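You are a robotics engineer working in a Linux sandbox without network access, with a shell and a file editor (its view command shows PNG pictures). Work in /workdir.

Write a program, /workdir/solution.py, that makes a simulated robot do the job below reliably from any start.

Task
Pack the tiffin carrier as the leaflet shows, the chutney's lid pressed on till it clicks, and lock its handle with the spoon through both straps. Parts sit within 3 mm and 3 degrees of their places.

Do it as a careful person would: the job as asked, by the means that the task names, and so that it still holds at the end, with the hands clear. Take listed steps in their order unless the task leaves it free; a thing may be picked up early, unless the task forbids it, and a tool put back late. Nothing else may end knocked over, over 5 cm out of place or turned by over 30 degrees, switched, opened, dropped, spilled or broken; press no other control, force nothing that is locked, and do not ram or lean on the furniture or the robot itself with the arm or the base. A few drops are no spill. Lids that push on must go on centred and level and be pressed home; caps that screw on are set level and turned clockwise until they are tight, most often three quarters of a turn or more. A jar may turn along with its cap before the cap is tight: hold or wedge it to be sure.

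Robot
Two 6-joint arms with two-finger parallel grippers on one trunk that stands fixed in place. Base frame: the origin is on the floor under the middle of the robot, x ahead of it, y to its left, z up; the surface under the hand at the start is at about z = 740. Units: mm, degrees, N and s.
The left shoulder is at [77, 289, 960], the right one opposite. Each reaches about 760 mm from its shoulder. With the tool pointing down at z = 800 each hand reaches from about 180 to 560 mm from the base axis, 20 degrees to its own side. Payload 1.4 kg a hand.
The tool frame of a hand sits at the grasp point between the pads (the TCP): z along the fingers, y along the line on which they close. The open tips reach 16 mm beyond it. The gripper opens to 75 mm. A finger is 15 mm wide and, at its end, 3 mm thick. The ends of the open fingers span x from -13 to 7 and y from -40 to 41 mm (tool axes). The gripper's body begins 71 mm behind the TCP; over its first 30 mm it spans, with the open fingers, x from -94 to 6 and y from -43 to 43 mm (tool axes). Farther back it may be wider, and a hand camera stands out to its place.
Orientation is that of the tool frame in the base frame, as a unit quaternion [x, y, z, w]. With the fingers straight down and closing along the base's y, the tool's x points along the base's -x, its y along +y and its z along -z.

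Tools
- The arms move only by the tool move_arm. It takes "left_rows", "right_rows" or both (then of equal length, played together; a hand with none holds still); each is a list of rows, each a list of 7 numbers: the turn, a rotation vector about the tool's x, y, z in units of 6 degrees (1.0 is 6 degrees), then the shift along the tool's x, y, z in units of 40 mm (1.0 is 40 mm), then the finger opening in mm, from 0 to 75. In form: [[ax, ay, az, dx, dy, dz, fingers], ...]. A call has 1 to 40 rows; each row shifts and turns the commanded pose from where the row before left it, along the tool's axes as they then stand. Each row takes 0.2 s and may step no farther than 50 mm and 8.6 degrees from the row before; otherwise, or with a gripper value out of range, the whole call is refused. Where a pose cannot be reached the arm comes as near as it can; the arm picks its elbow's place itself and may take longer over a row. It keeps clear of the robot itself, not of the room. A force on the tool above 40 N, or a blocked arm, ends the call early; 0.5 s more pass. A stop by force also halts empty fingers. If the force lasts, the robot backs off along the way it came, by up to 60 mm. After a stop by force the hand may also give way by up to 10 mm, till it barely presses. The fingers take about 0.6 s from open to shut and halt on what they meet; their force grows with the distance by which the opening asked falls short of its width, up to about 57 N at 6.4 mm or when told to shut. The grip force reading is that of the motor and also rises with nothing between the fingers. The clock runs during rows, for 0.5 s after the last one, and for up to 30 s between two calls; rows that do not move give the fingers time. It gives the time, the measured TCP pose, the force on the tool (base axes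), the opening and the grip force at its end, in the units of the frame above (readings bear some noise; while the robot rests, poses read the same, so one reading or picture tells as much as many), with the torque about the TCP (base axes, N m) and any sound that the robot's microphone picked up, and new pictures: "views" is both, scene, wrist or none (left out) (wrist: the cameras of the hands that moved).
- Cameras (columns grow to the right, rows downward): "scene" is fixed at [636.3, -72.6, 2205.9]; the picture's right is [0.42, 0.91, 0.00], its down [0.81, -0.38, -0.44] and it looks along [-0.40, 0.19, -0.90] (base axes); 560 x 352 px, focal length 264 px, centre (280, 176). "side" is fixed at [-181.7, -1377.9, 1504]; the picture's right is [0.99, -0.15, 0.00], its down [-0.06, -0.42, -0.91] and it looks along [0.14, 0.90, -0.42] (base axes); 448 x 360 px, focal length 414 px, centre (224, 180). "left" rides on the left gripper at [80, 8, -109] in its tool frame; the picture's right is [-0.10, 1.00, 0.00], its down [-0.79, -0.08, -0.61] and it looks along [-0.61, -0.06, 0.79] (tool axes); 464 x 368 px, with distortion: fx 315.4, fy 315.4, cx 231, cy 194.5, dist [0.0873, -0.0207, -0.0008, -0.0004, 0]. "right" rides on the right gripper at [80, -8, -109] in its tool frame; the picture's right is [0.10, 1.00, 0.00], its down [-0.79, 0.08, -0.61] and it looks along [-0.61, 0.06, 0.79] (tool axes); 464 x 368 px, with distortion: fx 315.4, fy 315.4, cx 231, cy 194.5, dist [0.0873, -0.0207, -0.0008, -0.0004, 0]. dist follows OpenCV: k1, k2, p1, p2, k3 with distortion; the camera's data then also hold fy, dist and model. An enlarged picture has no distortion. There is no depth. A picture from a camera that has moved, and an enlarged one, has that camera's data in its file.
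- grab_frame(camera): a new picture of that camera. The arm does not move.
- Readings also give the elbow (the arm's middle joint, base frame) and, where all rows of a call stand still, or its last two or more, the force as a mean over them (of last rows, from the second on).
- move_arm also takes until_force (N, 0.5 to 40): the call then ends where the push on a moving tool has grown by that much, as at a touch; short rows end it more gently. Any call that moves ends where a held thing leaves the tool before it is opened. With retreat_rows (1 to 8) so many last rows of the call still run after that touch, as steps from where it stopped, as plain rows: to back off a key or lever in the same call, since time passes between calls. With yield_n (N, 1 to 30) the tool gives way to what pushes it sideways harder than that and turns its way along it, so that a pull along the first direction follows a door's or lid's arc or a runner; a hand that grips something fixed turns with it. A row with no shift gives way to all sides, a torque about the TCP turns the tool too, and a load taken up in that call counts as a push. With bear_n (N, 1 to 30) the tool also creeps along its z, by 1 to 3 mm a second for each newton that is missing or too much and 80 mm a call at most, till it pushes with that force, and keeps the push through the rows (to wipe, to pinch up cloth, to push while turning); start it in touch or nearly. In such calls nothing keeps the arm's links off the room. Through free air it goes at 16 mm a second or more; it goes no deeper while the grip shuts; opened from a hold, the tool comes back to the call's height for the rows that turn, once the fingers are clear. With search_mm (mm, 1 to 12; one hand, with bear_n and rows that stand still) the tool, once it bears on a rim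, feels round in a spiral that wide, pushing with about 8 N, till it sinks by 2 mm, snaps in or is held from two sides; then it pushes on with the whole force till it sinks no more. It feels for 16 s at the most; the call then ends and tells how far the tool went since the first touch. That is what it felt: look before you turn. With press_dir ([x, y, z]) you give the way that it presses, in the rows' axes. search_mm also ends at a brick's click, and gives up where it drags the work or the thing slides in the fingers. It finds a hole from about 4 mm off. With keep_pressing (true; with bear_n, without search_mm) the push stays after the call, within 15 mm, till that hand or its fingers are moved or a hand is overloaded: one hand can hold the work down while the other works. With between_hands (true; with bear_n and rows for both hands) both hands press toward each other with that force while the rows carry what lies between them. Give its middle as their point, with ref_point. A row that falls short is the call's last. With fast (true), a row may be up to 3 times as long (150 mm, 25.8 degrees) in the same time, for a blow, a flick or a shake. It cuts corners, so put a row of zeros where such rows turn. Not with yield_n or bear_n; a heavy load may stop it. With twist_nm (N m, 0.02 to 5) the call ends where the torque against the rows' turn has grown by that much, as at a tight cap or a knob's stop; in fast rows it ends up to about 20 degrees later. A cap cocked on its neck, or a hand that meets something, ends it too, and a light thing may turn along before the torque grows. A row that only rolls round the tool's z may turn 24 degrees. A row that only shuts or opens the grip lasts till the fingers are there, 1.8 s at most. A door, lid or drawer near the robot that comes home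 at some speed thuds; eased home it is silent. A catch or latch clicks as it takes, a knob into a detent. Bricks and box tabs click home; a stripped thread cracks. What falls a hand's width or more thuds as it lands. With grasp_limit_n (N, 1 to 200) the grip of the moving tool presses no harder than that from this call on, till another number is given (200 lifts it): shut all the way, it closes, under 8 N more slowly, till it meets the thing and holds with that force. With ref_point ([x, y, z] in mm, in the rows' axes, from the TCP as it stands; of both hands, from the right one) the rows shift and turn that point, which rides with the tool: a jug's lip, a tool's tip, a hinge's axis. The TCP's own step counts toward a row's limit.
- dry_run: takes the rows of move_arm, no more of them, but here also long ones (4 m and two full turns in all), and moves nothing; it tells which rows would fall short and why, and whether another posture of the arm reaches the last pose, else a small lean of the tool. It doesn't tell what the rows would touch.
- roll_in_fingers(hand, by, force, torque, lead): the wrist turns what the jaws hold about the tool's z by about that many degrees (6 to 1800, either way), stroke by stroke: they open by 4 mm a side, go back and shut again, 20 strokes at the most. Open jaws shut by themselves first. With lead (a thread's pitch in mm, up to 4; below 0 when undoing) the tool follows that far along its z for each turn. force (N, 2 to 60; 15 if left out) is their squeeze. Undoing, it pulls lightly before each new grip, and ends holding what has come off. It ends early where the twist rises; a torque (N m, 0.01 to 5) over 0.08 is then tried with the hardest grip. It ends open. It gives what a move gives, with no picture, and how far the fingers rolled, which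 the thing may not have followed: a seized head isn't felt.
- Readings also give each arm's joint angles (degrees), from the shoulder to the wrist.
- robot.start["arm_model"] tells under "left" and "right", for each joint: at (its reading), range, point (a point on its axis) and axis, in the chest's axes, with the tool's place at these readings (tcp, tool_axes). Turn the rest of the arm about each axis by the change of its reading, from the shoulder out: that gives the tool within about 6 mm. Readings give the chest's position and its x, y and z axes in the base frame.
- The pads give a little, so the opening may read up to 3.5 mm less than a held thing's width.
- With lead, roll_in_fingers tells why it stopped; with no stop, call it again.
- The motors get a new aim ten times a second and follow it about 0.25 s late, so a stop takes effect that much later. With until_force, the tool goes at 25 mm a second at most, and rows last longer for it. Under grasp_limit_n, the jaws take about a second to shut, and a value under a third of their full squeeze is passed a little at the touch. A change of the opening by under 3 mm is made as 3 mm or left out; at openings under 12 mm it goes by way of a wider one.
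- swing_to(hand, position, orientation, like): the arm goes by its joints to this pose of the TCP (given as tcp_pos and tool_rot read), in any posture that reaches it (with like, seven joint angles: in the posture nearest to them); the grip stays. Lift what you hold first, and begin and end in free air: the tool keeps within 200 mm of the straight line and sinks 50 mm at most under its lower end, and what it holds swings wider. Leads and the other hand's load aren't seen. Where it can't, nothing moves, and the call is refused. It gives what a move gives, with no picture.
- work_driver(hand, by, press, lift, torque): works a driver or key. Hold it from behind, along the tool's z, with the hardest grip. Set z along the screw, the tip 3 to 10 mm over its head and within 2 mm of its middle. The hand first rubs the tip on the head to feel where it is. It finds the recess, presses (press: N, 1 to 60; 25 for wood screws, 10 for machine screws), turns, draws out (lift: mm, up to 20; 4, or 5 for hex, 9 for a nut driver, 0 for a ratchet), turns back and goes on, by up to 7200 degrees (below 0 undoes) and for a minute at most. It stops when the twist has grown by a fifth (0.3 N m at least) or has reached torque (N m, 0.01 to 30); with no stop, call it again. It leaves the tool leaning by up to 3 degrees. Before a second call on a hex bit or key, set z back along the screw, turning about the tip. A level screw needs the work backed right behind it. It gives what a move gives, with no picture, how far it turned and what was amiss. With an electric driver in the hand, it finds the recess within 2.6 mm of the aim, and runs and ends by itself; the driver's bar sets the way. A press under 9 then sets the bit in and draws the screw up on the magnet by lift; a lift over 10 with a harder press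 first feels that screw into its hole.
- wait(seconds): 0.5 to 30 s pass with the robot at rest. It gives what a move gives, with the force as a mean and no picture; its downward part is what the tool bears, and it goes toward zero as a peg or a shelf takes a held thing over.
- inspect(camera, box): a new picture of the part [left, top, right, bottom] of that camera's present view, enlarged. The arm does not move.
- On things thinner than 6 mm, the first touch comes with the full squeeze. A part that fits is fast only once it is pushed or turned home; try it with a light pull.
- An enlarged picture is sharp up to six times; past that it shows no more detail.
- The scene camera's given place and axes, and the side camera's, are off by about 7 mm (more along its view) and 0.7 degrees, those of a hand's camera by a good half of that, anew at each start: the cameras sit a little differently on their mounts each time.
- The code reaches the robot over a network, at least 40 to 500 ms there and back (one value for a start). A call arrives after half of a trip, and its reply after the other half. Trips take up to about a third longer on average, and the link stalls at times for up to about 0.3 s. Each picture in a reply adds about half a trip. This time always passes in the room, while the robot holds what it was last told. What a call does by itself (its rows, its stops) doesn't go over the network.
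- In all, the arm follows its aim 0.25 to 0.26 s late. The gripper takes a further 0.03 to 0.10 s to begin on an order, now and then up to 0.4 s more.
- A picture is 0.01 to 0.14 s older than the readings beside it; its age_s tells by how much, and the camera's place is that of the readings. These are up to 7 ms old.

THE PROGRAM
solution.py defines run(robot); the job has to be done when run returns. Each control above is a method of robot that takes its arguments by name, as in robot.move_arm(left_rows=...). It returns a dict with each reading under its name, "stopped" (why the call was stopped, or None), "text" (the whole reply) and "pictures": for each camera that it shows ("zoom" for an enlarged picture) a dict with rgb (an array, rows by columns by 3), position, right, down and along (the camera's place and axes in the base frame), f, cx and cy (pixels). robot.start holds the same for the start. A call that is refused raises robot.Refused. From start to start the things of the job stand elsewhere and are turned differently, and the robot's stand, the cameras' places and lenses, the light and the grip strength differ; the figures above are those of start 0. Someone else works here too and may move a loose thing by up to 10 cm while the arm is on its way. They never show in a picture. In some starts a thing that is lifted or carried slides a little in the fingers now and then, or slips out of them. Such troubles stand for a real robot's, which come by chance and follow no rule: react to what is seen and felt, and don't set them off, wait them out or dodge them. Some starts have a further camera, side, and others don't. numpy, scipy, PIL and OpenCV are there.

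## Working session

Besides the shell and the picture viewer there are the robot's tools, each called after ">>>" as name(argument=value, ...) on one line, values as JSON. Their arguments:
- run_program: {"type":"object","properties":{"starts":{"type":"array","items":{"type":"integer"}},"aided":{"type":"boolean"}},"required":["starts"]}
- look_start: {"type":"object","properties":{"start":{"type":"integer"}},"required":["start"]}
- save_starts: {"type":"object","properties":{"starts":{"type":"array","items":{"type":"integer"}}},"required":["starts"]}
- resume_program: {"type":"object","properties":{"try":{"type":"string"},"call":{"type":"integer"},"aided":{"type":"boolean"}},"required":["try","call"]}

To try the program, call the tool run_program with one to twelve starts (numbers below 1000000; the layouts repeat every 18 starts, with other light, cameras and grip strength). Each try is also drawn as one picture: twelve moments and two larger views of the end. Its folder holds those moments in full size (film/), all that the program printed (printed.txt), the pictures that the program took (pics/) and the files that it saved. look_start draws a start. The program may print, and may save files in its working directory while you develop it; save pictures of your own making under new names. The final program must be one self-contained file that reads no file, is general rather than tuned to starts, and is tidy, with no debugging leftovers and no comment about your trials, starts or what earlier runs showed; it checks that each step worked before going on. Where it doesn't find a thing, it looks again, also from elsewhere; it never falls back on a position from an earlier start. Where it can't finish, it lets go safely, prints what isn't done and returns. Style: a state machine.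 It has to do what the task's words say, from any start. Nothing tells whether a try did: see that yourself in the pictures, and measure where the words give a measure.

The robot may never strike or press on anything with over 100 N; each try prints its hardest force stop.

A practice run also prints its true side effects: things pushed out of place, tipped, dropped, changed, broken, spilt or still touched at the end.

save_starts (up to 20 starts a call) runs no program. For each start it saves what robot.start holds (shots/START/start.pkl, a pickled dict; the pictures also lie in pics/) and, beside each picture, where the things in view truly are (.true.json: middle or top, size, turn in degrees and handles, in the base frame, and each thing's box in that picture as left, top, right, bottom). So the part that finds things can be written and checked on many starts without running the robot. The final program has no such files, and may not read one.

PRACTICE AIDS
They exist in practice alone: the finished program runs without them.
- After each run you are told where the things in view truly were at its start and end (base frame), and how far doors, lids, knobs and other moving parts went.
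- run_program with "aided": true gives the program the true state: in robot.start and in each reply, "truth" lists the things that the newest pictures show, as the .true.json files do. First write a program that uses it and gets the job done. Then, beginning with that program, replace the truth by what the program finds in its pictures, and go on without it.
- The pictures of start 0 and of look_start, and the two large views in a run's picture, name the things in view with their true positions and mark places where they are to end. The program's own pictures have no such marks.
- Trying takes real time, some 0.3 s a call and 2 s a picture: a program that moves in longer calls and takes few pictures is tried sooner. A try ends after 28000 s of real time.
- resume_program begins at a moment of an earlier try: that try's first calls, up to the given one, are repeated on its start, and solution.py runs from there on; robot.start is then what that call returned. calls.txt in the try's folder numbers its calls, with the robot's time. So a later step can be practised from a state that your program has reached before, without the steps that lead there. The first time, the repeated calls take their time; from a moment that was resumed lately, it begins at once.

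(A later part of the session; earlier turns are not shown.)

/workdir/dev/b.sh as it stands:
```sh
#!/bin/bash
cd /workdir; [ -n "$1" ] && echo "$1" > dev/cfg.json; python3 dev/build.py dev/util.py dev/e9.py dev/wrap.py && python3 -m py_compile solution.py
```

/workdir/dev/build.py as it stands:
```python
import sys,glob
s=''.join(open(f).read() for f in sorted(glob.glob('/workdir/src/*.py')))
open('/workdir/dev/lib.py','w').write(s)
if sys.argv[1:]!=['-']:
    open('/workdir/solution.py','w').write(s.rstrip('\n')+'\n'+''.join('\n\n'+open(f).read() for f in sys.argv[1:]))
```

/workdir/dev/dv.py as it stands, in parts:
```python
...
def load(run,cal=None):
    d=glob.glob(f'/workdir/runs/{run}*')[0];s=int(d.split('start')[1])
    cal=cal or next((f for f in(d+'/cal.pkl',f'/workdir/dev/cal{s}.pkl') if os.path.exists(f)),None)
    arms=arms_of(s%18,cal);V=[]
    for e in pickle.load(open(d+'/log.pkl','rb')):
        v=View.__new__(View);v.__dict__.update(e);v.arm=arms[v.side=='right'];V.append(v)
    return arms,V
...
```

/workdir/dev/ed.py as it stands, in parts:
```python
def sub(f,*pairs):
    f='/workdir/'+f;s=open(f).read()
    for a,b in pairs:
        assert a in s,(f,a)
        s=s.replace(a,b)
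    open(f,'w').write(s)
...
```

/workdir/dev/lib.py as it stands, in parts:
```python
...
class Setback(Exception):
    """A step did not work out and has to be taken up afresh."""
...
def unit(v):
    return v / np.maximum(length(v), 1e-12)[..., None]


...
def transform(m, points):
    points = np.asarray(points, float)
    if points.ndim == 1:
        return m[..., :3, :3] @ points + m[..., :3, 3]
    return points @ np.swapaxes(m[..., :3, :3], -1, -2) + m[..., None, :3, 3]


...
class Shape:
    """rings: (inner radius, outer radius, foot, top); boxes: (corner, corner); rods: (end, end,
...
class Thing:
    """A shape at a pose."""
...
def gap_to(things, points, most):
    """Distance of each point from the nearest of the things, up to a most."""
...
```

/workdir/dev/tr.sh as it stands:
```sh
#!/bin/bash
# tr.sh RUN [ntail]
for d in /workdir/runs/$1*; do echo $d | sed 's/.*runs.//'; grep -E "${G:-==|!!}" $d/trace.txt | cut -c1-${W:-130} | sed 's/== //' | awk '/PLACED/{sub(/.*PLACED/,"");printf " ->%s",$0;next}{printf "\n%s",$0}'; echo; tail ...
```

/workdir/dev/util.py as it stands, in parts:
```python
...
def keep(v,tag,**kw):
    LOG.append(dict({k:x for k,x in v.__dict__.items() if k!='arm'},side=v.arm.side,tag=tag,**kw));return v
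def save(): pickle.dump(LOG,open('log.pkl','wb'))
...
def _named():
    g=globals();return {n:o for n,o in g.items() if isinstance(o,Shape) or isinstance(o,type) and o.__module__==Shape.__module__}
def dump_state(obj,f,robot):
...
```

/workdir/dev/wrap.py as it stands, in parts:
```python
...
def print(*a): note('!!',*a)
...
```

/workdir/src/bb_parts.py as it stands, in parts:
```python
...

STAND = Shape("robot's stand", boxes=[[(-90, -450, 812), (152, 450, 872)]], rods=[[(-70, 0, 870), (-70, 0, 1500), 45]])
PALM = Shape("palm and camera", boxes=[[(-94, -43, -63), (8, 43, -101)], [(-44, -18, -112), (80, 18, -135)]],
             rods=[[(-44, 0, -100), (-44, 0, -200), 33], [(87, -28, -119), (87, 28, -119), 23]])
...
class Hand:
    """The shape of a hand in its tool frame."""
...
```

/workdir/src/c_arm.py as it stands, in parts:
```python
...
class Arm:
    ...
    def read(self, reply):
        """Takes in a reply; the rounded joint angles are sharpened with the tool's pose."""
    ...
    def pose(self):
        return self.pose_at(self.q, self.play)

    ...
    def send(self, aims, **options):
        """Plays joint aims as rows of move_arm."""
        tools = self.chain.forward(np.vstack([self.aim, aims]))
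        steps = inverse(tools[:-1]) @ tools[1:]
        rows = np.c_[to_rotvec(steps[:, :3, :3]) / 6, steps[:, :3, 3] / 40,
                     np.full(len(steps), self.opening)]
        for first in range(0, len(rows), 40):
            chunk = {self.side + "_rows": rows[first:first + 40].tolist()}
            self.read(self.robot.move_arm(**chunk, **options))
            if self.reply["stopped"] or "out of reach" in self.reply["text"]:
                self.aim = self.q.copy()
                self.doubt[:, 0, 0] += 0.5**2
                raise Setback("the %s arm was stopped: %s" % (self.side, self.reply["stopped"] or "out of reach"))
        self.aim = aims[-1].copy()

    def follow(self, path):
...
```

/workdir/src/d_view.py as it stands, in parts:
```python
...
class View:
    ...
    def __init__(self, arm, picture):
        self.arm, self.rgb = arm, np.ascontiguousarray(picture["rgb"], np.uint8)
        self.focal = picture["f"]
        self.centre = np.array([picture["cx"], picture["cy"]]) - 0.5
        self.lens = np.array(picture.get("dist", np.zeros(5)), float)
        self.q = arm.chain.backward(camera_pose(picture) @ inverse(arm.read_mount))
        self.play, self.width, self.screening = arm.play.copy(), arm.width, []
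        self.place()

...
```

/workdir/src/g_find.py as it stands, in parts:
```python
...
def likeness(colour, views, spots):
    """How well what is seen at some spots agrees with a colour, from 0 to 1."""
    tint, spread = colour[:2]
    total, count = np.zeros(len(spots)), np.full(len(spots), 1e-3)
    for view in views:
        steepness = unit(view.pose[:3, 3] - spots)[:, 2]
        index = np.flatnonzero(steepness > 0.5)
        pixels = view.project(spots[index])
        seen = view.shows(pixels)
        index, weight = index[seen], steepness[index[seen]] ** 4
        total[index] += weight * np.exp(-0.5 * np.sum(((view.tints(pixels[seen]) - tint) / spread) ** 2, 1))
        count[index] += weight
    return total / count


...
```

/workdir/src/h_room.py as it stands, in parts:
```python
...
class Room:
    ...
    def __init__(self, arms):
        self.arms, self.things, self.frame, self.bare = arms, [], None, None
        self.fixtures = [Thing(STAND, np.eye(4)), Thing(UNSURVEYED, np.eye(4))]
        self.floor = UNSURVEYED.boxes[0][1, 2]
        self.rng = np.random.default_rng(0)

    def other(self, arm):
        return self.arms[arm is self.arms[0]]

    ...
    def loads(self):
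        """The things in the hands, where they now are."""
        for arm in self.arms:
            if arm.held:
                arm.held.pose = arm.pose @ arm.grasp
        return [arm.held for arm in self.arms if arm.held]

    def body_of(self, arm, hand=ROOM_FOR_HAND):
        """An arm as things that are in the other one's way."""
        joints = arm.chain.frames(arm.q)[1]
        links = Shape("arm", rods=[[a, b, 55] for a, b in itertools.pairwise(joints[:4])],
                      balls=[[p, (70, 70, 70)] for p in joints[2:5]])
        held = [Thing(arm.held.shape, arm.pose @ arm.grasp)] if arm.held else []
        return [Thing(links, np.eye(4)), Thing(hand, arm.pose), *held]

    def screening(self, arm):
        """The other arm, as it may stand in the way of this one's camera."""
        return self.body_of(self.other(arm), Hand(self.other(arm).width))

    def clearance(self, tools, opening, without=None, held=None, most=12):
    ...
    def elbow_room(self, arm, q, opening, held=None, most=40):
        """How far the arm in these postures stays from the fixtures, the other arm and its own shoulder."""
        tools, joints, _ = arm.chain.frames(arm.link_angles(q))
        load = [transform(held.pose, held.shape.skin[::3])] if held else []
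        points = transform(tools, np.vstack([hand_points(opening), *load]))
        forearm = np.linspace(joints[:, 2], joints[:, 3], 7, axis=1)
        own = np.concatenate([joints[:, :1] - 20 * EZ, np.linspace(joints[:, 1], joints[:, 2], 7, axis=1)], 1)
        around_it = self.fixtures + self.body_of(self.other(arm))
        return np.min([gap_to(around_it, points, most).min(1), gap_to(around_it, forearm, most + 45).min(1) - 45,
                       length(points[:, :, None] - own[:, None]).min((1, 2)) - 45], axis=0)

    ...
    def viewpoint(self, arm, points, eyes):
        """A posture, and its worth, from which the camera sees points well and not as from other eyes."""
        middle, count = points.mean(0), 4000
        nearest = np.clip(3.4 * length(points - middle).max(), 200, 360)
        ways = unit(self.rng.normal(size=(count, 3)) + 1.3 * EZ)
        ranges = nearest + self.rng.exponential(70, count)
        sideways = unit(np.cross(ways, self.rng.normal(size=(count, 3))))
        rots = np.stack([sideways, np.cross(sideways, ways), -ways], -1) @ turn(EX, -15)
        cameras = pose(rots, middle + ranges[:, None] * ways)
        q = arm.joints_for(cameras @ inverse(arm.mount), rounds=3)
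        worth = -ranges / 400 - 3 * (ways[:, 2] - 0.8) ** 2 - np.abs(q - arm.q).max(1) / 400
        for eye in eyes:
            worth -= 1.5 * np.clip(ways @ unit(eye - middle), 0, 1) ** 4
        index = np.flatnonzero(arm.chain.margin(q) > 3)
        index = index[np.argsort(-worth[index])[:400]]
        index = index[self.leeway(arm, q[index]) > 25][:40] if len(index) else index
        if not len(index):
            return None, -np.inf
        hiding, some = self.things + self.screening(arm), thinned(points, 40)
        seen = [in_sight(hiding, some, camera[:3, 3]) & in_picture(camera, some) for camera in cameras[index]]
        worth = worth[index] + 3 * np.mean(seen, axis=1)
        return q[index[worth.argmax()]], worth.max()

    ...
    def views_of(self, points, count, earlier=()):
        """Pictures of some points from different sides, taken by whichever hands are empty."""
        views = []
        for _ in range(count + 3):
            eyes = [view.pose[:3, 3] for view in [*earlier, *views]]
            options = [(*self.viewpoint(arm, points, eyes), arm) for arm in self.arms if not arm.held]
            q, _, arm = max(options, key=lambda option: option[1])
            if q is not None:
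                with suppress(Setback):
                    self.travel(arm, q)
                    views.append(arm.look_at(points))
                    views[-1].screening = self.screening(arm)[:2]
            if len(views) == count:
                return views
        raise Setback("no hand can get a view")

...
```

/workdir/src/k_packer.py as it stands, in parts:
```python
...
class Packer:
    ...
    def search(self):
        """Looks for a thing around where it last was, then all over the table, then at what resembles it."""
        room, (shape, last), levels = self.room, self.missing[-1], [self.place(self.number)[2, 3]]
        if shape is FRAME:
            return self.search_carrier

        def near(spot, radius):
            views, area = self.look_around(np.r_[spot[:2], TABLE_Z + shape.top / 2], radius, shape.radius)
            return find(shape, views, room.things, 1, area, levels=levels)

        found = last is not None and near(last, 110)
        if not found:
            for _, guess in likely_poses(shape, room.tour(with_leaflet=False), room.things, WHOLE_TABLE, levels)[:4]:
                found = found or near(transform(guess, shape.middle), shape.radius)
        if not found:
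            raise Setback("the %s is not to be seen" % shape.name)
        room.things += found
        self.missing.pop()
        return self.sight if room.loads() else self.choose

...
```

View /workdir/dev/m1.png

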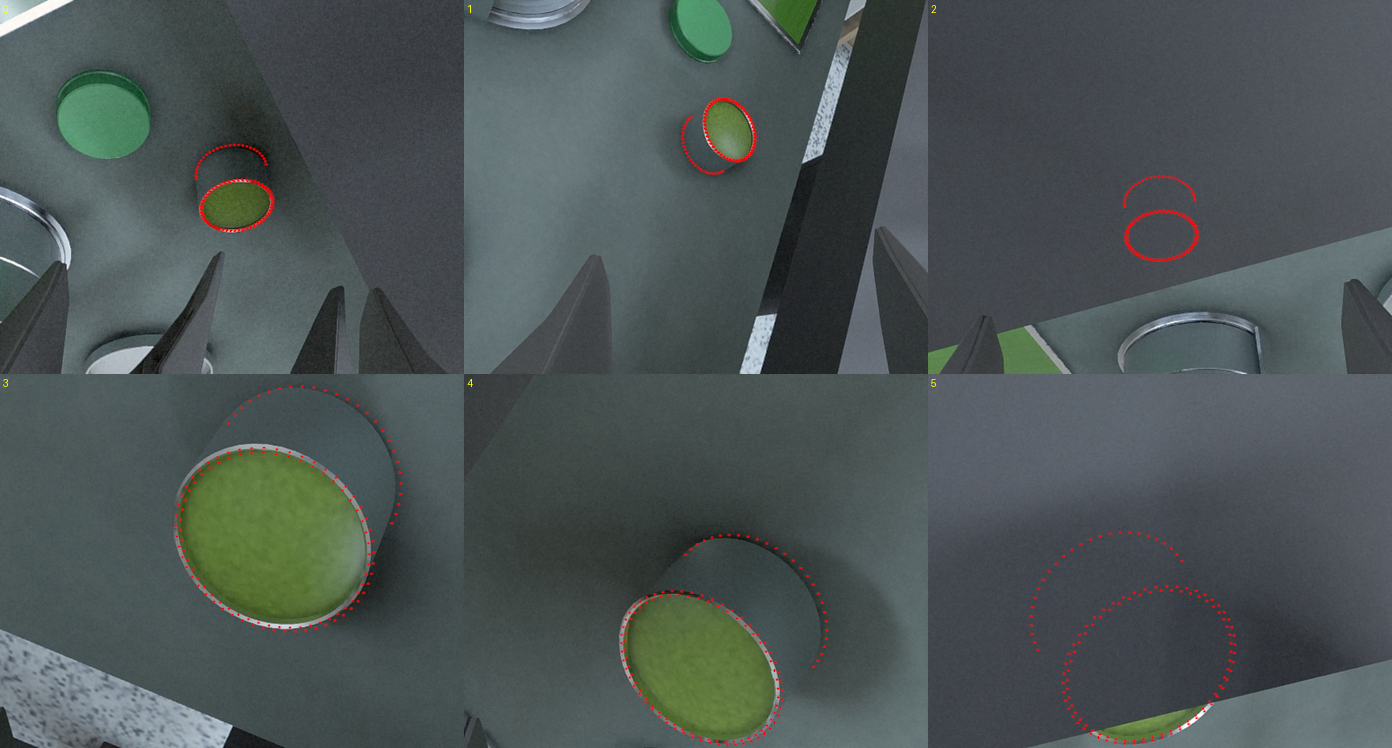

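```bash
cd /workdir/dev; python3 - <<'E'
from ed import *
sub('src/bb_parts.py',('STAND = Shape("robot\'s stand", boxes=[[(-90, -450, 812), (152, 450, 872)]], rods=[[(-70, 0, 870), (-70, 0, 1500), 45]])',
 'STAND_X, STAND_Z = 152, 872\nSTAND = Thing(Shape("robot\'s stand", boxes=[[(-90, -450, 812), (STAND_X, 450, STAND_Z)]],\n                    rods=[[(-70, 0, STAND_Z), (-70, 0, 1500), 45]]), np.eye(4))'))
sub('src/d_view.py',("arm.width, []","arm.width, [STAND]"))
sub('src/g_find.py',('''        steepness = unit(view.pose[:3, 3] - spots)[:, 2]
        index = np.flatnonzero(steepness > 0.5)
''','''        forward, _, steepness = unit(view.pose[:3, 3] - spots).T
        past_stand = (spots[:, 0] - STAND_X) * steepness + (STAND_Z - spots[:, 2]) * forward > 0
        index = np.flatnonzero((steepness > 0.5) & past_stand)
'''))
sub('src/h_room.py',("[Thing(STAND, np.eye(4)), Thing(UNS","[STAND, Thing(UNS"),
('''        """The other arm, as it may stand in the way of this one's camera."""
        return self.body_of(self.other(arm), Hand(self.other(arm).width))
''','''        """The parts of the robot that may be in the way of an arm's camera."""
        return [STAND, *self.body_of(self.other(arm), Hand(self.other(arm).width))[:2]]
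'''),("self.screening(arm)[:2]","self.screening(arm)"),("self.things + self.screening(arm)","self.things + self.loads() + self.screening(arm)"),
('''        forearm = np.linspace(joints[:, 2], joints[:, 3], 7, axis=1)
''','''        motor = 1.6 * joints[:, 4:5] - 0.6 * transform(tools, [WRIST])
        forearm = np.concatenate([np.linspace(joints[:, 2], joints[:, 3], 7, axis=1), motor], 1)
'''),("gap_to(around_it, forearm, most + 45).min(1) - 45,\n                       length","\n                       gap_to(around_it + self.things, forearm, most + 42).min(1) - 42,\n                       length"),(".min(1), \n",".min(1),\n"),
("stays from the fixtures, the other arm and its own shoulder.","stays from the fixtures, the other arm and its own shoulder,\n        and how far its forearm stays from the things."))
sub('src/bb_parts.py',("PALM = Shape","WRIST = (-44, 0, -171)\nPALM = Shape"))
sub('src/c_arm.py',('''            self.read(self.robot.move_arm(**chunk, **options))
            if self.reply["stopped"] or "out of reach" in self.reply["text"]:
''','''            leaning = "leant on" in self.reply["text"]
            self.read(self.robot.move_arm(**chunk, **options))
            self.aim = aims[first:first + 40][-1].copy()
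            if self.reply["stopped"] or "out of reach" in self.reply["text"]:
'''),('''        self.aim = aims[-1].copy()
''','''            if "leant on" in self.reply["text"] and not leaning:
                raise Setback("the %s arm touches something" % self.side)
'''))
sub('src/k_packer.py',("def near(spot, radius):","def near(spot):"),("shape.top / 2], radius, shape.radius)","shape.top / 2], 110, shape.radius)"),("near(last, 110)","near(last)"),("near(transform(guess, shape.middle), shape.radius)","near(transform(guess, shape.middle))"))
sub('dev/util.py',("isinstance(o,Shape) or","isinstance(o,(Shape,Thing)) or"))
E
cd ..; python3 -c "
import pickle;print(pickle.load(open('shots/0/start.pkl','rb')).keys())"; dev/b.sh '{"resume":["031",720],"setbacks":0,"upto":14,"exec":"p.room.fixtures[0]=STAND"}'
```

```text
dict_keys(['stopped', 'text', 'time', 'left_tcp_pos', 'left_tool_rot', 'left_force', 'left_wrist_torque', 'left_gripper_width', 'left_finger_force', 'left_joint angles', 'left_elbow', 'right_tcp_pos', 'right_tool_rot', 'right_force', 'right_wrist_torque', 'right_gripper_width', 'right_finger_force', 'right_joint angles', 'right_elbow', 'chest position', 'chest axes', 'pictures', 'arm_model'])
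```

>>> resume_program(try="031_start0", call=720)

```text
start 0: the program crashed; ended at 1938 s after 277 calls; force stops 0; side effects: none; picture: runs/032_start0/film.png
truly, at the start (base frame, mm): carrier frame middle [400.0, 45.0, 824.0], turned -77.0 degrees; tiffin tin middle [242.0, 222.0, 763.0], turned 77.0 degrees; tiffin tin middle [258.0, 403.0, 763.0], turned 105.0 degrees; tiffin tin middle [424.0, 420.0, 763.0], turned 96.0 degrees; shallow tiffin lid middle [396.0, 254.0, 748.0], turned 90.0 degrees; fried paddu dumpling middle [223.0, -103.0, 757.0], turned -90.0 degrees; fried paddu dumpling middle [301.0, -208.0, 757.0], turned -8.0 degrees; fried paddu dumpling middle [393.0, -349.0, 753.0], turned -135.0 degrees; fried paddu dumpling middle [550.0, -273.0, 753.0], turned 15.0 degrees; small idli middle [297.0, -79.0, 754.0], turned 14.0 degrees; small idli middle [204.0, -273.0, 754.0], turned 3.0 degrees; small idli middle [391.0, -93.0, 754.0], turned -115.0 degrees; boondi laddu middle [376.0, -195.0, 759.0], turned 169.0 degrees; boondi laddu middle [503.0, -190.0, 755.0], turned 53.0 degrees; chutney cup middle [225.0, 79.0, 754.0], turned 62.0 degrees; carrier handle middle [558.0, 207.0, 763.0], turned 84.0 degrees
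truly, at the end (base frame, mm): carrier frame middle [401.0, 43.0, 824.0], turned -79.0 degrees; tiffin tin middle [402.0, 42.0, 851.0], turned -47.0 degrees; tiffin tin middle [402.0, 43.0, 767.0], turned -85.0 degrees; tiffin tin middle [403.0, 42.0, 809.0], turned 87.0 degrees; shallow tiffin lid middle [396.0, 254.0, 748.0], turned 90.0 degrees; small idli middle [384.0, 63.0, 800.0], turned -33.0 degrees; small idli middle [432.0, 49.0, 800.0], turned 45.0 degrees; small idli middle [392.0, 14.0, 800.0], turned 94.0 degrees; boondi laddu middle [374.0, 60.0, 847.0], turned -160.0 degrees; boondi laddu middle [382.0, 14.0, 847.0], turned -7.0 degrees; chutney cup middle [417.0, 44.0, 846.0], turned 49.0 degrees; carrier handle middle [558.0, 207.0, 763.0], turned 84.0 degrees; long locking spoon middle [572.0, -79.0, 756.0], turned -90.0 degrees; green chutney lid middle [417.0, 44.0, 858.0], turned 156.0 degrees; spoon rest middle [572.0, -73.0, 748.0], turned -90.0 degrees; leaflet middle [722.0, 23.0, 873.0], turned -88.0 degrees
Traceback (most recent call last):
  File "solution.py", line 2225, in run
    finally: save();pickle.dump(CALLS,open('calls.pkl','wb'));pickle.dump(FITS,open('fits.pkl','wb'))
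             ~~~~^^
  File "solution.py", line 2128, in save
    def save(): pickle.dump(LOG,open('log.pkl','wb'))
                ~~~~~~~~~~~^^^^^^^^^^^^^^^^^^^^^^^^^^
_pickle.PicklingError: Can't pickle <class '<run_path>.Thing'>: import of module '<run_path>' failed
```

```bash
cd /workdir; dev/tr.sh 032
```

```text
032_start0

722 MOVE 10 chutney cup l -60,-20,0 -85,-20,0 m-0.6 RELAY
756 MOVE 10 chutney cup l -5,20,0 11,20,0 m-0.5 
801 !! OFF [-0.4 -3.3 -1.3] t0.5 
802 MOVE 10 chutney cup l 11,20,0 11,20,0 m-3.9  -> [0.9 -1.5 -1.6] t1.1 
850 MOVE 11 laddu r -60,5,5 -29,5,5 m-1.8  -> [0.8 -0.1 -1.1] t0.0 
902 MOVE 12 laddu r 110,5,-5 51,5,-5 m-2.1  -> [0.1 -1.2 0.2] t0.0 
954 MOVE 13 chutney lid l -70,10,0 -14,10,0 m-1.4  -> [-0.1 -0.2 -0.6] t1.3 
997 F75 laddu [45, 46] [375.6 60.3 831.7] d [0 0.4 -1.1 0 0 -0.] sup 0.95 seen 1.66 [0.1 0.1 0.2 0 0 0.]
997 F76 chutney cup [45, 46] [419.2 44.1 833.1] d [-1 0.5 1.2 0.2 0.2 -0.] sup 0.94 seen 0.30 [0.2 0.2 0.2 1.1 1.2 0.]
997 == PLACED [-0.1 -0.2 -0.6] t1.3 
```

```bash
cd /workdir/dev; sed -i "s/if k!='arm'}/if k not in('arm','screening')}/" util.py; awk '$1>=756 && $1<=850 || $1>=954' ../runs/032_start0/trace.txt | cut -c1-112
```

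```text
756 == MOVE 10 chutney cup l -5,20,0 11,20,0 m-0.5 
757 fingers l (58,) 58.0 0.0
759 F4 chutney cup [4] [431 399.9 739.7] d [0.5 -0.1 -0.3 0 0 0.] sup 0.98 seen 0.82 [0.2 0.1 0.3 0 0 0.]
761 settle 0.5 l [418.4 400.9 795.3] [0 0.3 -0.3 0.1 0.4 0.] F [-1.6 0.2 -1.]
762 F5 chutney cup [5] [431.3 399.4 739.9] d [0.3 -0.4 0.2 0 0 0.] sup 0.98 seen 0.82 [0.2 0.1 0.2 0 0 0.]
763 settle 0.6 l [421.9 400.6 780.6] [0.5 0 -0.4 -0.3 0.2 0.1] F [0 0.7 1.1]
765 settle 0.9 l [425.5 399.9 766.3] [-0.8 0 0.4 -0.3 0.2 -0.1] F [-0.7 0.5 0.1]
766 fingers l (35, 15) 43.6 12.0
768 settle 2.5 l [417.3 400.3 805.6] [-1.7 -1.5 -1 -0.3 0.4 -0.1] F [3 0 -2.]
769 settle 1.9 l [410.6 401.2 829.5] [0.9 -0.5 1.7 0.1 -0.3 -0.] F [-1.8 -0.6 -1.9]
771 F6 chutney cup [6] [419.2 400.2 800.3] d [3.6 -0.7 -0.6 0.2 -1.3 0.1] sup 0.91 seen 0.60 [0.2 0.1 0.3 0.2 0.
771 -- sight 5
774 F7 tin [7] [405 42.2 827.4] d [2.1 0.6 1.2 0 0 -0.] sup 0.86 seen 0.51 [0.2 0.1 0.2 0 0 0.]
774 F8 frame [7] [403.5 43.7 740.] d [-0.2 0.7 0 0 0 -0.1] sup 0.97 seen 0.35 [0.1 0.1 0 0 0 0.2]
774 -- bring 6
776 F9 chutney cup [8] [425.5 47.1 882.6] d [1.1 -0.2 -1.6 -0.2 0.8 -0.] sup 0.98 seen 0.62 [0.2 0.1 0.3 0.3 0.2
776 -- lower 6
779 settle 0.7 l [411.8 44.7 909.1] [-0.5 0.4 -0.4 -0.1 0 -0.] F [3 -1.8 0.7]
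780 settle 1.1 l [411.6 44.9 888.9] [0.7 -0.2 -0.8 -0.3 -0.3 -0.] F [-0.2 -0.4 0.5]
781 settle 0.5 l [411.8 44.7 869.1] [0.3 0.4 -0.1 -0.2 -0.1 -0.] F [-0.3 0.7 1.]
782 F10 tin [9] [404.6 41.7 827.7] d [-0.4 -0.4 0.3 0 0 -0.] sup 0.93 seen 0.54 [0.1 0.1 0.1 0 0 0.]
782 F11 frame [9] [403.2 44.2 740.3] d [0.1 0.9 0 0 0 -1.3] sup 0.97 seen 0.25 [0.1 0.2 0 0 0 0.3]
790 settle 0.6 l [411.5 44.4 869.4] [0.1 -0.3 0.4 -0.4 0.1 -0.1] F [0.2 -0.1 -0.9]
792 settle 0.8 l [411.5 44.4 859.9] [-0.4 0.2 0.4 0.3 0.5 0.1] F [-1.4 1.6 -1.5]
792 -- release 6
793 fingers l (51,) 51.1 0.1
794 settle 0.8 l [411.2 44.5 888.3] [-0.8 0.2 -0.1 0 0 -0.] F [-1.1 0.4 -2.2]
795 settle 0.7 l [411.1 44.5 916.1] [-0.5 -0.4 0 0 0 -0.] F [-0.2 0.4 -2.]
797 fingers l (75,) 75.1 0.1
797 -- choose 6
797 -- check 6
801 F12 tin [10] [403.9 41.7 827.7] d [-0.7 0 0 0 0 0.] sup 0.93 seen 0.72 [0.2 0.1 0.3 0 0 0.]
801 F13 tin [11] [403.3 42 827.8] d [-0.7 0.3 0 0 0 -0.] sup 0.93 seen 0.71 [0.1 0.2 0.3 0 0 0.]
801 F14 frame [10, 11] [402.8 43.3 740.3] d [0.3 -0.9 0 0 0 1.3] sup 0.96 seen 0.79 [0.2 0.1 0 0 0 0.2]
801 F15 chutney cup [10, 11] [417.7 45.7 831.4] d [-2.7 -0.5 -1.3 0.4 0.3 0.] sup 0.98 seen 1.32 [0.1 0.2 0.2 0.
801 !! OFF [-0.4 -3.3 -1.3] t0.5 
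801 -- choose 10
802 == MOVE 10 chutney cup l 11,20,0 11,20,0 m-3.9 
803 fingers l (51,) 50.9 0.0
805 F16 chutney cup [12] [417.8 45.3 831.1] d [0 -0.4 -0.3 0 0 -0.] sup 0.99 seen 0.66 [0.2 0.1 0.3 0 0 0.]
808 settle 0.8 l [412.3 44 887.5] [-0.2 -0.5 0.5 0 0 -0.] F [3.7 -4.4 1.]
809 F17 chutney cup [13] [417.9 44.8 830.9] d [0.1 -0.5 -0.1 0 0 -0.] sup 0.98 seen 0.66 [0.2 0.1 0.2 0 0 0.]
811 settle 1.1 l [412.2 43.5 872.7] [-0.8 0.7 -0.4 0 0 -0.] F [0.7 0.1 0.3]
813 settle 0.6 l [412.4 43.5 857.4] [-0.2 0.4 -0.3 0.2 0.3 0.] F [-1.5 1.1 -1.4]
814 fingers l (35, 15) 43.0 16.1
815 settle 1.9 l [412.3 43.7 884.7] [-1.2 0.6 -1.4 0.2 0.2 0.] F [0.8 0.4 -2.1]
816 settle 1.6 l [412.4 43.5 912.4] [-0.1 -0.5 -1.5 0.2 0.2 -0.] F [-3.2 2.5 -3.7]
818 F18 chutney cup [14] [422.4 43.9 884.8] d [4.1 0 -0.9 0.1 -2 -0.1] sup 0.97 seen 0.60 [0.2 0.1 0.3 0.2 0.2 0
818 -- sight 11
820 F19 tin [15] [404.1 41.6 827.5] d [0.1 -0.1 -0.2 0 0 -0.] sup 0.93 seen 0.51 [0.2 0.1 0.2 0 0 0.]
820 F20 frame [15] [402.6 43.3 740.1] d [-0.4 0.1 0 0 0 -0.3] sup 0.98 seen 0.36 [0.1 0.1 0 0 0 0.2]
820 -- bring 12
822 F21 chutney cup [16] [424.7 45.2 886.9] d [0.3 -0.9 0 -0.6 -0.6 -0.2] sup 0.96 seen 0.60 [0.2 0.1 0.3 0.2 0.
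822 -- lower 12
823 F22 tin [17] [404 41.5 827.5] d [-0.1 -0.1 0 0 0 0.] sup 0.95 seen 0.34 [0.2 0.1 0.2 0 0 0.]
823 F23 frame [17] [402.7 43.3 740.1] d [0.3 0.2 0 0 0 -0.1] sup 0.97 seen 0.29 [0.1 0.1 0 0 0 0.2]
828 F24 tin [18] [403.8 41.9 828.1] d [-0.2 0.4 0.6 0 0 0.] sup 0.90 seen 0.62 [0.2 0.4 0.4 0 0 0.]
828 F25 tin [19] [401.8 43.8 827.6] d [-2.2 2.3 0.1 0 0 -0.] sup 0.87 seen 0.55 [0.1 0.3 0.3 0 0 0.]
828 F26 frame [18, 19] [402.9 42.7 740.1] d [0.2 -0.7 0 0 0 0.5] sup 0.95 seen 0.82 [0.1 0.1 0 0 0 0.1]
828 F27 chutney cup [18, 19] [422.2 46.6 888.4] d [-2.5 0.8 1.5 0.2 0.8 0.2] sup 0.96 seen 0.72 [0.1 0.4 0.3 0.7
829 settle 0.5 l [414.4 43.6 906.3] [0 -0.5 0 0 0.1 -0.2] F [-4.5 3.5 -2.6]
830 settle 0.6 l [414.4 43.4 886.3] [-0.3 0.2 0.5 -0.1 0 -0.1] F [0 -0.3 1.6]
831 settle 0.4 l [414.4 43.6 866.3] [-0.3 0.2 -0.3 -0.1 0 -0.] F [0 -0.3 0.7]
832 F28 tin [20] [404.4 42 827.8] d [0.4 0.5 0.3 0 0 -0.] sup 0.95 seen 0.53 [0.1 0.1 0.1 0 0 0.]
832 F29 frame [20] [403 44.4 740.4] d [-0.4 1.3 0 0 0 -1.3] sup 0.97 seen 0.23 [0.1 0.2 0 0 0 0.2]
836 settle 0.7 l [414.7 44.4 866.6] [-0.3 0.2 -0.6 0.2 -0.1 0.1] F [-3.9 1.8 -1.5]
838 settle 0.9 l [414.7 44.4 857.1] [-0.5 -0.6 0.3 0 0.1 0.] F [-1.8 1.5 0.5]
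838 -- release 16
839 fingers l (51,) 51.1 0.1
840 settle 2.0 l [414.2 43.9 886.] [0.5 -0.7 1.8 -0.3 -0.5 0.] F [-0.9 -0.1 -1.9]
842 settle 1.7 l [414.2 43.8 915.] [0.7 -1.1 1.1 0.1 0 -0.1] F [1.4 -1.7 0.8]
844 fingers l (75,) 75.1 0.1
844 -- choose 16
844 -- check 16
848 F30 tin [21] [404 41.3 827.5] d [-0.4 -0.8 -0.3 0 0 -0.] sup 0.89 seen 0.69 [0.2 0.1 0.3 0 0 0.]
848 F31 tin [22] [403.2 42.1 827.7] d [-0.7 0.9 0.1 0 0 -0.] sup 0.97 seen 0.73 [0.2 0.2 0.3 0 0 0.]
848 F32 frame [21, 22] [402.7 42.8 740.1] d [0.1 -0.9 0 0 0 1.3] sup 0.95 seen 0.87 [0.2 0.1 0 0 0 0.2]
848 F33 chutney cup [21, 22] [419.7 44.3 830.9] d [-0.8 -0.6 -1.6 0.6 0.9 0.] sup 0.97 seen 1.32 [0.2 0.2 0.1 0.
848 == PLACED [0.9 -1.5 -1.6] t1.1 
848 -- choose 19
850 == MOVE 11 laddu r -60,5,5 -29,5,5 m-1.8 
954 == MOVE 13 chutney lid l -70,10,0 -14,10,0 m-1.4 
955 fingers l (62,) 61.9 0.0
957 F61 chutney lid [39] [266.4 1.6 738.1] d [1.1 -0.2 -1.2 0 0 0.] sup 0.98 seen 0.74 [0.1 0.2 0.3 0 0 0.]
960 settle 0.6 l [264 8.2 787.9] [-0.1 -0.1 -0.6 -0.1 0.3 -0.1] F [-0.2 -0.4 -0.7]
961 F62 chutney lid [40] [265.8 0.8 738.2] d [-0.6 -0.8 0.1 0 0 0.] sup 0.98 seen 0.73 [0.1 0.2 0.3 0 0 0.]
964 settle 0.6 l [264.2 6.1 772.8] [0 0.3 -0.5 0.2 0 0.2] F [-1.4 3.1 1.1]
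965 settle 0.9 l [264.6 4.1 758.2] [0.7 0.3 -0.5 0.1 -0.1 0.1] F [0.5 0.5 2.4]
966 fingers l (39, 12) 49.0 11.3
968 settle 2.1 l [263.8 6.9 798.1] [0.3 -1.2 1.7 -0.2 -0.1 0.] F [-0.3 0.4 -0.4]
969 settle 0.8 l [262 11.2 822.8] [-0.5 -0.3 -0.6 -0.1 0 0.] F [-0.4 -0.6 -2.1]
971 F63 chutney lid [41] [261.5 7.2 802.6] d [-0.4 -1.5 0.4 -0.8 0 -0.] sup 1.00 seen 0.58 [0.2 0.1 0.3 0.3 0.3 
971 -- sight 37
973 F64 tin [42] [403.5 40.3 827.2] d [0.1 -1.8 0 0 0 -0.] sup 0.92 seen 0.59 [0.1 0.1 0.2 0 0 0.]
973 F65 frame [42] [402.2 41.7 739.8] d [0 0.2 0 0 0 -0.] sup 0.97 seen 0.22 [0.2 0.1 0 0 0 0.2]
973 F66 chutney cup [42] [420 42.9 831.6] d [0.7 0.4 0 0 0 -0.] sup 1.00 seen 0.08 [0.3 0.2 0.3 0 0 0.]
973 -- bring 37
975 F67 chutney lid [43] [418.8 40.8 884.1] d [0.1 -0.2 0 0.1 -0.1 0.] sup 0.98 seen 0.58 [0.2 0.1 0.3 0.3 0.3 0
975 -- lower 37
979 settle 0.9 l [415.2 43.9 898.9] [0.1 -0.3 0.8 0.3 -0.1 -0.2] F [0.7 -1 -0.4]
982 settle 0.9 l [415.2 43.9 884.9] [0.7 -0.4 -0.2 0.3 -0.1 -0.] F [-2.1 2.1 -1.9]
983 F68 tin [44] [404 41.3 827.8] d [0.6 1.1 0.6 0 0 0.] sup 0.94 seen 0.44 [0.1 0.1 0.2 0 0 0.]
983 F69 frame [44] [403.5 43.5 740.4] d [0.8 0.7 0 0 0 -0.7] sup 0.98 seen 0.13 [0.2 0.2 0 0 0 0.3]
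985 settle 0.5 l [415.8 45 885.5] [-0.2 -0.6 -0.2 0.5 0 -0.] F [-1.8 1.7 -0.9]
987 settle 0.5 l [415.8 45 870.] [0 0.1 0.5 0 0.2 0.1] F [-1 -0.6 -1.1]
987 -- release 38
988 fingers l (55,) 54.9 0.2
989 settle 0.5 l [415.7 45 888.2] [0.2 -0.3 0.4 -0.3 -0.2 0.] F [0.5 -0.4 -2.3]
991 settle 0.5 l [415.8 45.1 905.9] [0.4 -0.3 0 0 0 0.1] F [1.4 -1.5 1.]
993 fingers l (75,) 74.9 0.1
993 -- choose 38
993 -- check 38
997 F70 tin [45] [404.3 41.4 827.4] d [0.3 0 -0.4 0 0 -0.] sup 0.94 seen 0.74 [0.2 0.1 0.3 0 0 0.]
997 F71 tin [46] [403.1 42.1 827.9] d [-1.2 0.8 0.5 0 0 -0.] sup 0.99 seen 0.78 [0.2 0.2 0.3 0 0 0.]
997 F72 frame [45, 46] [403.1 42.8 740.] d [-0.7 -0.7 0 0 0 0.9] sup 0.96 seen 0.85 [0.2 0.1 0 0 0 0.2]
997 F73 chutney lid [45, 46] [419 44.2 852.] d [-1.2 0.5 0.7 1.2 -0.3 0.] sup 0.98 seen 1.49 [0.1 0.1 0.1 0.5 0.
997 F74 laddu [45, 46] [383.6 13.7 831.7] d [0 0.1 -0.9 0 0 -0.] sup 0.99 seen 1.55 [0.1 0.1 0.2 0 0 0.]
997 F75 laddu [45, 46] [375.6 60.3 831.7] d [0 0.4 -1.1 0 0 -0.] sup 0.95 seen 1.66 [0.1 0.1 0.2 0 0 0.]
997 F76 chutney cup [45, 46] [419.2 44.1 833.1] d [-1 0.5 1.2 0.2 0.2 -0.] sup 0.94 seen 0.30 [0.2 0.2 0.2 1.1 1
997 == PLACED [-0.1 -0.2 -0.6] t1.3 
```

```bash
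cd /workdir; dev/b.sh '{"resume":["032",755],"setbacks":0,"upto":15}'; ls runs/032_start0/state075*
```

```text
runs/032_start0/state0755_choose.pkl
runs/032_start0/state0756_fetch.pkl
```

```bash
cd /workdir; dev/b.sh '{"resume":["032",755],"setbacks":0}'
```

```text
(no output)
```

>>> resume_program(try="032_start0", call=755)

```text
start 0: the program ran to its end; ended at 2095 s after 317 calls; force stops 0; side effects: none; picture: runs/033_start0/film.png
truly, at the start (base frame, mm): carrier frame middle [400.0, 45.0, 824.0], turned -77.0 degrees; tiffin tin middle [242.0, 222.0, 763.0], turned 77.0 degrees; tiffin tin middle [258.0, 403.0, 763.0], turned 105.0 degrees; tiffin tin middle [424.0, 420.0, 763.0], turned 96.0 degrees; shallow tiffin lid middle [396.0, 254.0, 748.0], turned 90.0 degrees; fried paddu dumpling middle [223.0, -103.0, 757.0], turned -90.0 degrees; fried paddu dumpling middle [301.0, -208.0, 757.0], turned -8.0 degrees; fried paddu dumpling middle [393.0, -349.0, 753.0], turned -135.0 degrees; fried paddu dumpling middle [550.0, -273.0, 753.0], turned 15.0 degrees; small idli middle [297.0, -79.0, 754.0], turned 14.0 degrees; small idli middle [204.0, -273.0, 754.0], turned 3.0 degrees; small idli middle [391.0, -93.0, 754.0], turned -115.0 degrees; boondi laddu middle [376.0, -195.0, 759.0], turned 169.0 degrees; boondi laddu middle [503.0, -190.0, 755.0], turned 53.0 degrees; chutney cup middle [225.0, 79.0, 754.0], turned 62.0 degrees; carrier handle middle [558.0, 207.0, 763.0], turned 84.0 degrees
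truly, at the end (base frame, mm): carrier frame middle [401.0, 43.0, 824.0], turned -79.0 degrees; tiffin tin middle [402.0, 42.0, 851.0], turned -48.0 degrees; tiffin tin middle [402.0, 42.0, 767.0], turned -85.0 degrees; tiffin tin middle [403.0, 42.0, 809.0], turned 87.0 degrees; shallow tiffin lid middle [396.0, 254.0, 748.0], turned 90.0 degrees; boondi laddu middle [374.0, 60.0, 847.0], turned -160.0 degrees; boondi laddu middle [383.0, 15.0, 847.0], turned -13.0 degrees; chutney cup middle [418.0, 45.0, 846.0], turned 50.0 degrees; carrier handle middle [558.0, 207.0, 763.0], turned 84.0 degrees; long locking spoon middle [572.0, -79.0, 756.0], turned -90.0 degrees; green chutney lid middle [418.0, 45.0, 857.0], turned 159.0 degrees; spoon rest middle [572.0, -73.0, 748.0], turned -90.0 degrees; leaflet middle [722.0, 23.0, 873.0], turned -88.0 degrees; leaf-lined tray middle [296.0, -190.0, 742.0], turned -95.0 degrees
```

```bash
cd /workdir; dev/tr.sh 033
```

```text
033_start0

756 MOVE 10 chutney cup l -5,20,0 11,20,0 m-0.5 
805 !! OFF [-2 -3.9 -1.5] t0.8 
806 MOVE 10 chutney cup l 11,19,0 11,20,0 m-3.9 
857 !! OFF [2 1.9 -1.5] t0.2 
858 MOVE 10 chutney cup l 11,20,0 11,20,0 m-4.0  -> [0.3 -1.1 -0.7] t0.1 
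912 MOVE 11 laddu r -60,5,5 -29,5,5 m-1.7  -> [0.6 0 -0.8] t0.0 
960 MOVE 12 laddu r 110,5,-5 51,5,-5 m-2.1  -> [-0.5 -0.1 -0.4] t0.0 
1010 MOVE 13 chutney lid l -70,10,0 -14,10,0 m-1.4  -> [0.3 0.6 1.2] t1.4 
1063 !! move_arm None ['heard: snap']
1072 !! Setback: the chutney's lid has not clicked
1070 settle 1.8 l [420.1 44.9 909.] [0.4 1.7 -0.5 -0.1 0.2 0.2] F [-0.9 0.5 -2.1]
1072 fingers l (75,) 75.1 0.1
1072 !! Setback: the chutney's lid has not clicked
```

```bash
cd /workdir/dev; awk '$1>=1036' ../runs/033_start0/trace.txt | cut -c1-112; grep "chutney cup" ../runs/033_start0/trace.txt | head -20 | cut -c1-100; export OMP_NUM_THREADS=1 OPENBLAS_NUM_THREADS=1; cat sf.py
```

```text
1038 settle 0.5 l [416.3 45.9 885.2] [0.4 -0.2 0.2 -0.1 0.1 -0.1] F [1 -0.1 -0.5]
1040 settle 3.5 l [416.3 45.9 869.7] [-0.3 0.6 3.5 -0.2 -0.2 0.2] F [-0.2 0.6 2.6]
1040 -- release 50
1041 fingers l (55,) 54.9 0.1
1042 settle 1.7 l [416.2 46.4 889.1] [-1.1 0.5 -1.3 0.1 0.1 -0.1] F [-0.2 1.5 -2.6]
1043 settle 1.0 l [416 46.5 906.2] [0.6 -0.8 0.1 -0.1 -0.1 -0.1] F [-1 0.9 -2.4]
1045 fingers l (75,) 74.9 0.0
1045 -- choose 50
1045 -- check 50
1049 F84 tin [52] [404.2 41.4 827.2] d [0.3 0.6 -0.2 0 0 -0.] sup 0.92 seen 0.74 [0.2 0.1 0.3 0 0 0.]
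1049 F85 tin [53] [403.1 42 827.9] d [-1.1 0.6 0.7 0 0 -0.] sup 0.96 seen 0.76 [0.1 0.1 0.3 0 0 0.]
1049 F86 frame [52, 53] [403 43 739.8] d [-0.7 -0.7 0 0 0 0.9] sup 0.99 seen 0.71 [0.2 0.1 0 0 0 0.2]
1049 F87 chutney lid [52, 53] [420.2 45.2 851.6] d [0.8 -0.7 1.2 1.3 -0.4 0.] sup 0.96 seen 1.49 [0.1 0.1 0.2 0.
1049 F88 laddu [52, 53] [384.5 14.5 831.3] d [0 0 -0.5 0 0 0.] sup 1.00 seen 1.78 [0.1 0.1 0.2 0 0 0.]
1049 F89 laddu [52, 53] [375.4 60.4 831.5] d [0 0.1 -0.5 0 0 0.] sup 0.95 seen 1.69 [0.1 0.1 0.2 0 0 0.]
1049 F90 chutney cup [52, 53] [419.6 45.4 831.] d [0 0 0 0 0 0.] sup 0.00 seen 0.00 [2 2 1.5 1.5 1.5 0.]
1049 == PLACED [0.3 0.6 1.2] t1.4 
1049 -- choose 54
1050 -- press 54
1051 fingers l (0, 10) 0.0 0.0
1053 F91 chutney lid [54] [420.4 46.3 851.2] d [0.2 1.1 -0.4 0 0 -0.] sup 0.99 seen 0.65 [0.1 0.1 0.3 0 0 0.]
1057 settle 0.9 l [420.3 46 884.6] [0.1 0 0.8 0.2 -0.2 0.1] F [-2.5 2.1 -0.6]
1059 bear -4.0 [0.1 0.5 -0.2] [-0.1 0 0 0 0.2 -0.1] F [0.1 -0.2 3.5]
1060 bear -8.0 [0 0.9 -1.] [-0.1 0.3 -0.3 0.4 0.3 -0.1] F [-4.3 2.4 5.4]
1061 bear -12.0 [-0.3 1 -1.3] [-0.1 0.4 -0.3 0.4 0.3 -0.1] F [1.7 0.2 11.9]
1062 bear -16.0 [-0.5 1.5 -2.2] [0 0.4 -0.2 0.4 0.4 -0.] F [0.3 0.1 15.1]
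1063 !! move_arm None ['heard: snap']
1063 bear -20.0 [-1 2.1 -3.5] [-0.1 0.5 -0.1 0.4 0.5 -0.1] F [-3 0.8 17.6]
1064 bear -24.0 [-1.5 2.6 -4.3] [-0.1 0.5 0.1 0.3 0.5 -0.1] F [-1.2 1.3 20.9]
1065 bear -28.0 [-2.6 3.4 -6.3] [-0.1 0.8 0.1 0.5 0.6 -0.2] F [0.3 -1.3 25.5]
1066 bear -32.0 [-4.1 4.5 -10.8] [0 1.2 0.4 0.3 0.6 -0.1] F [2.4 -1.1 28.4]
1067 bear 0.0 [-0.6 -0.1 -1.1] [-0.2 0.3 -0.2 0.2 -0.2 -0.1] F [1.7 -1.6 0.4]
1069 settle 2.1 l [419.6 44.8 893.5] [0.8 0.1 1.9 -0.7 0.3 0.2] F [0.2 0.2 0.3]
1070 settle 1.8 l [420.1 44.9 909.] [0.4 1.7 -0.5 -0.1 0.2 0.2] F [-0.9 0.5 -2.1]
1072 fingers l (75,) 75.1 0.1
1072 !! Setback: the chutney's lid has not clicked
756 == MOVE 10 chutney cup l -5,20,0 11,20,0 m-0.5 
759 F0 chutney cup [0] [430.8 398.8 739.7] d [0.3 -1.2 -0.3 0 0 -0.] sup 0.99 seen 0.82 [0.2 0.1 0.3
761 F1 chutney cup [1] [431 399 739.8] d [0.2 0.1 0 0 0 0.] sup 0.96 seen 0.82 [0.2 0.1 0.2 0 0 0.]
772 F2 chutney cup [2] [419.6 399.6 803.3] d [3.4 -0.9 0.3 -0.1 -1.6 0.] sup 0.97 seen 0.60 [0.2 0.1
776 F5 chutney cup [4] [426.1 45.7 887.6] d [0.4 -0.8 0.2 -0.3 -1 -0.2] sup 0.93 seen 0.60 [0.2 0.1 
805 F11 chutney cup [6, 7] [416.8 47 831.2] d [-2.9 -0.5 -1.5 -0.1 0.8 0.] sup 0.97 seen 1.32 [0.2 0
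806 == MOVE 10 chutney cup l 11,19,0 11,20,0 m-3.9 
809 F12 chutney cup [8] [417.7 48.8 831.5] d [0.9 1.8 0.3 0 0 -0.] sup 0.88 seen 0.81 [0.2 0.1 0.3 0
817 F13 chutney cup [9] [417.7 48.3 831.6] d [-0.1 -0.5 0.1 0 0 0.] sup 0.90 seen 0.79 [0.2 0.1 0.2 
828 F14 chutney cup [10] [418.5 48.5 884.8] d [2 -0.3 -1.9 0.1 -1.1 -0.] sup 0.88 seen 0.60 [0.2 0.1
832 F17 chutney cup [12] [424.4 44.7 884.3] d [1.7 0.3 -0.7 0 0.8 0.1] sup 0.87 seen 0.61 [0.2 0.1 0
838 F23 chutney cup [14, 15] [421.1 44.9 886.7] d [-3.3 0.2 2.5 -0.8 -0.8 0.2] sup 0.85 seen 0.82 [0
857 F29 chutney cup [17, 18] [423.7 44 830.9] d [0.8 -0.5 -1.5 0.1 0.1 0.] sup 0.96 seen 1.32 [0.1 0
858 == MOVE 10 chutney cup l 11,20,0 11,20,0 m-4.0 
861 F30 chutney cup [19] [423.2 44.1 831.2] d [-0.6 0.1 0.3 0 0 -0.] sup 0.98 seen 0.66 [0.2 0.1 0.3
869 F31 chutney cup [20] [423.6 44.1 831.1] d [0.5 0 -0.1 0 0 -0.] sup 0.96 seen 0.66 [0.2 0.1 0.2 0
876 F32 chutney cup [21] [426.3 43.9 888.6] d [2.8 -0.3 -0.5 0 -1.9 -0.1] sup 0.99 seen 0.60 [0.2 0.
880 F35 chutney cup [23] [424 44.5 885.1] d [0.6 0 -0.6 0.3 0.6 0.1] sup 0.96 seen 0.60 [0.2 0.1 0.3
886 F41 chutney cup [25, 26] [422.5 43.5 889.2] d [-1.4 -1.4 4.4 0.2 -2.2 -0.2] sup 0.94 seen 0.89 [
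911 F47 chutney cup [28, 29] [419.9 44.8 831.6] d [0.1 0.6 -0.7 -0.1 0 0.] sup 0.95 seen 1.65 [0.1 0
"""sf.py RUN F3 F5 12 ... [-cN] : shows fits (overlay) and plain views"""
from dv import *
run=sys.argv[1];arms,V=load(run);F=fits(run);ims=[];lab=[];cols=3;k=1.2;gam=.7
for a in sys.argv[2:]:
    if a[:2]=='-c': cols=int(a[2:])
    elif a[:2]=='-k': k=float(a[2:])
    elif a[:2]=='-g': gam=float(a[2:])
for a in sys.argv[2:]:
    if a[0]=='F':
        f=F[int(a[1:])]
        for n in f['views']: ims.append(overlay(V[n],shape_of(f),f['pose'],k,[Thing(ALLSH[s],p) for s,p in f['others'] if s in ALLSH]));lab.append(f'{a} v{n}')
    elif a[0]!='-': ims.append(cv2.resize(V[int(a)].rgb,None,fx=k,fy=k,interpolation=cv2.INTER_CUBIC));lab.append(a)
show(ims,min(cols,len(ims)),labels=lab,gamma=gam)
```

```bash
cd /workdir/dev; export OMP_NUM_THREADS=1 OPENBLAS_NUM_THREADS=1; python3 sf.py 033 2 F2 F1 F41 -c3 -k1.1
```

```text
(no output)
```

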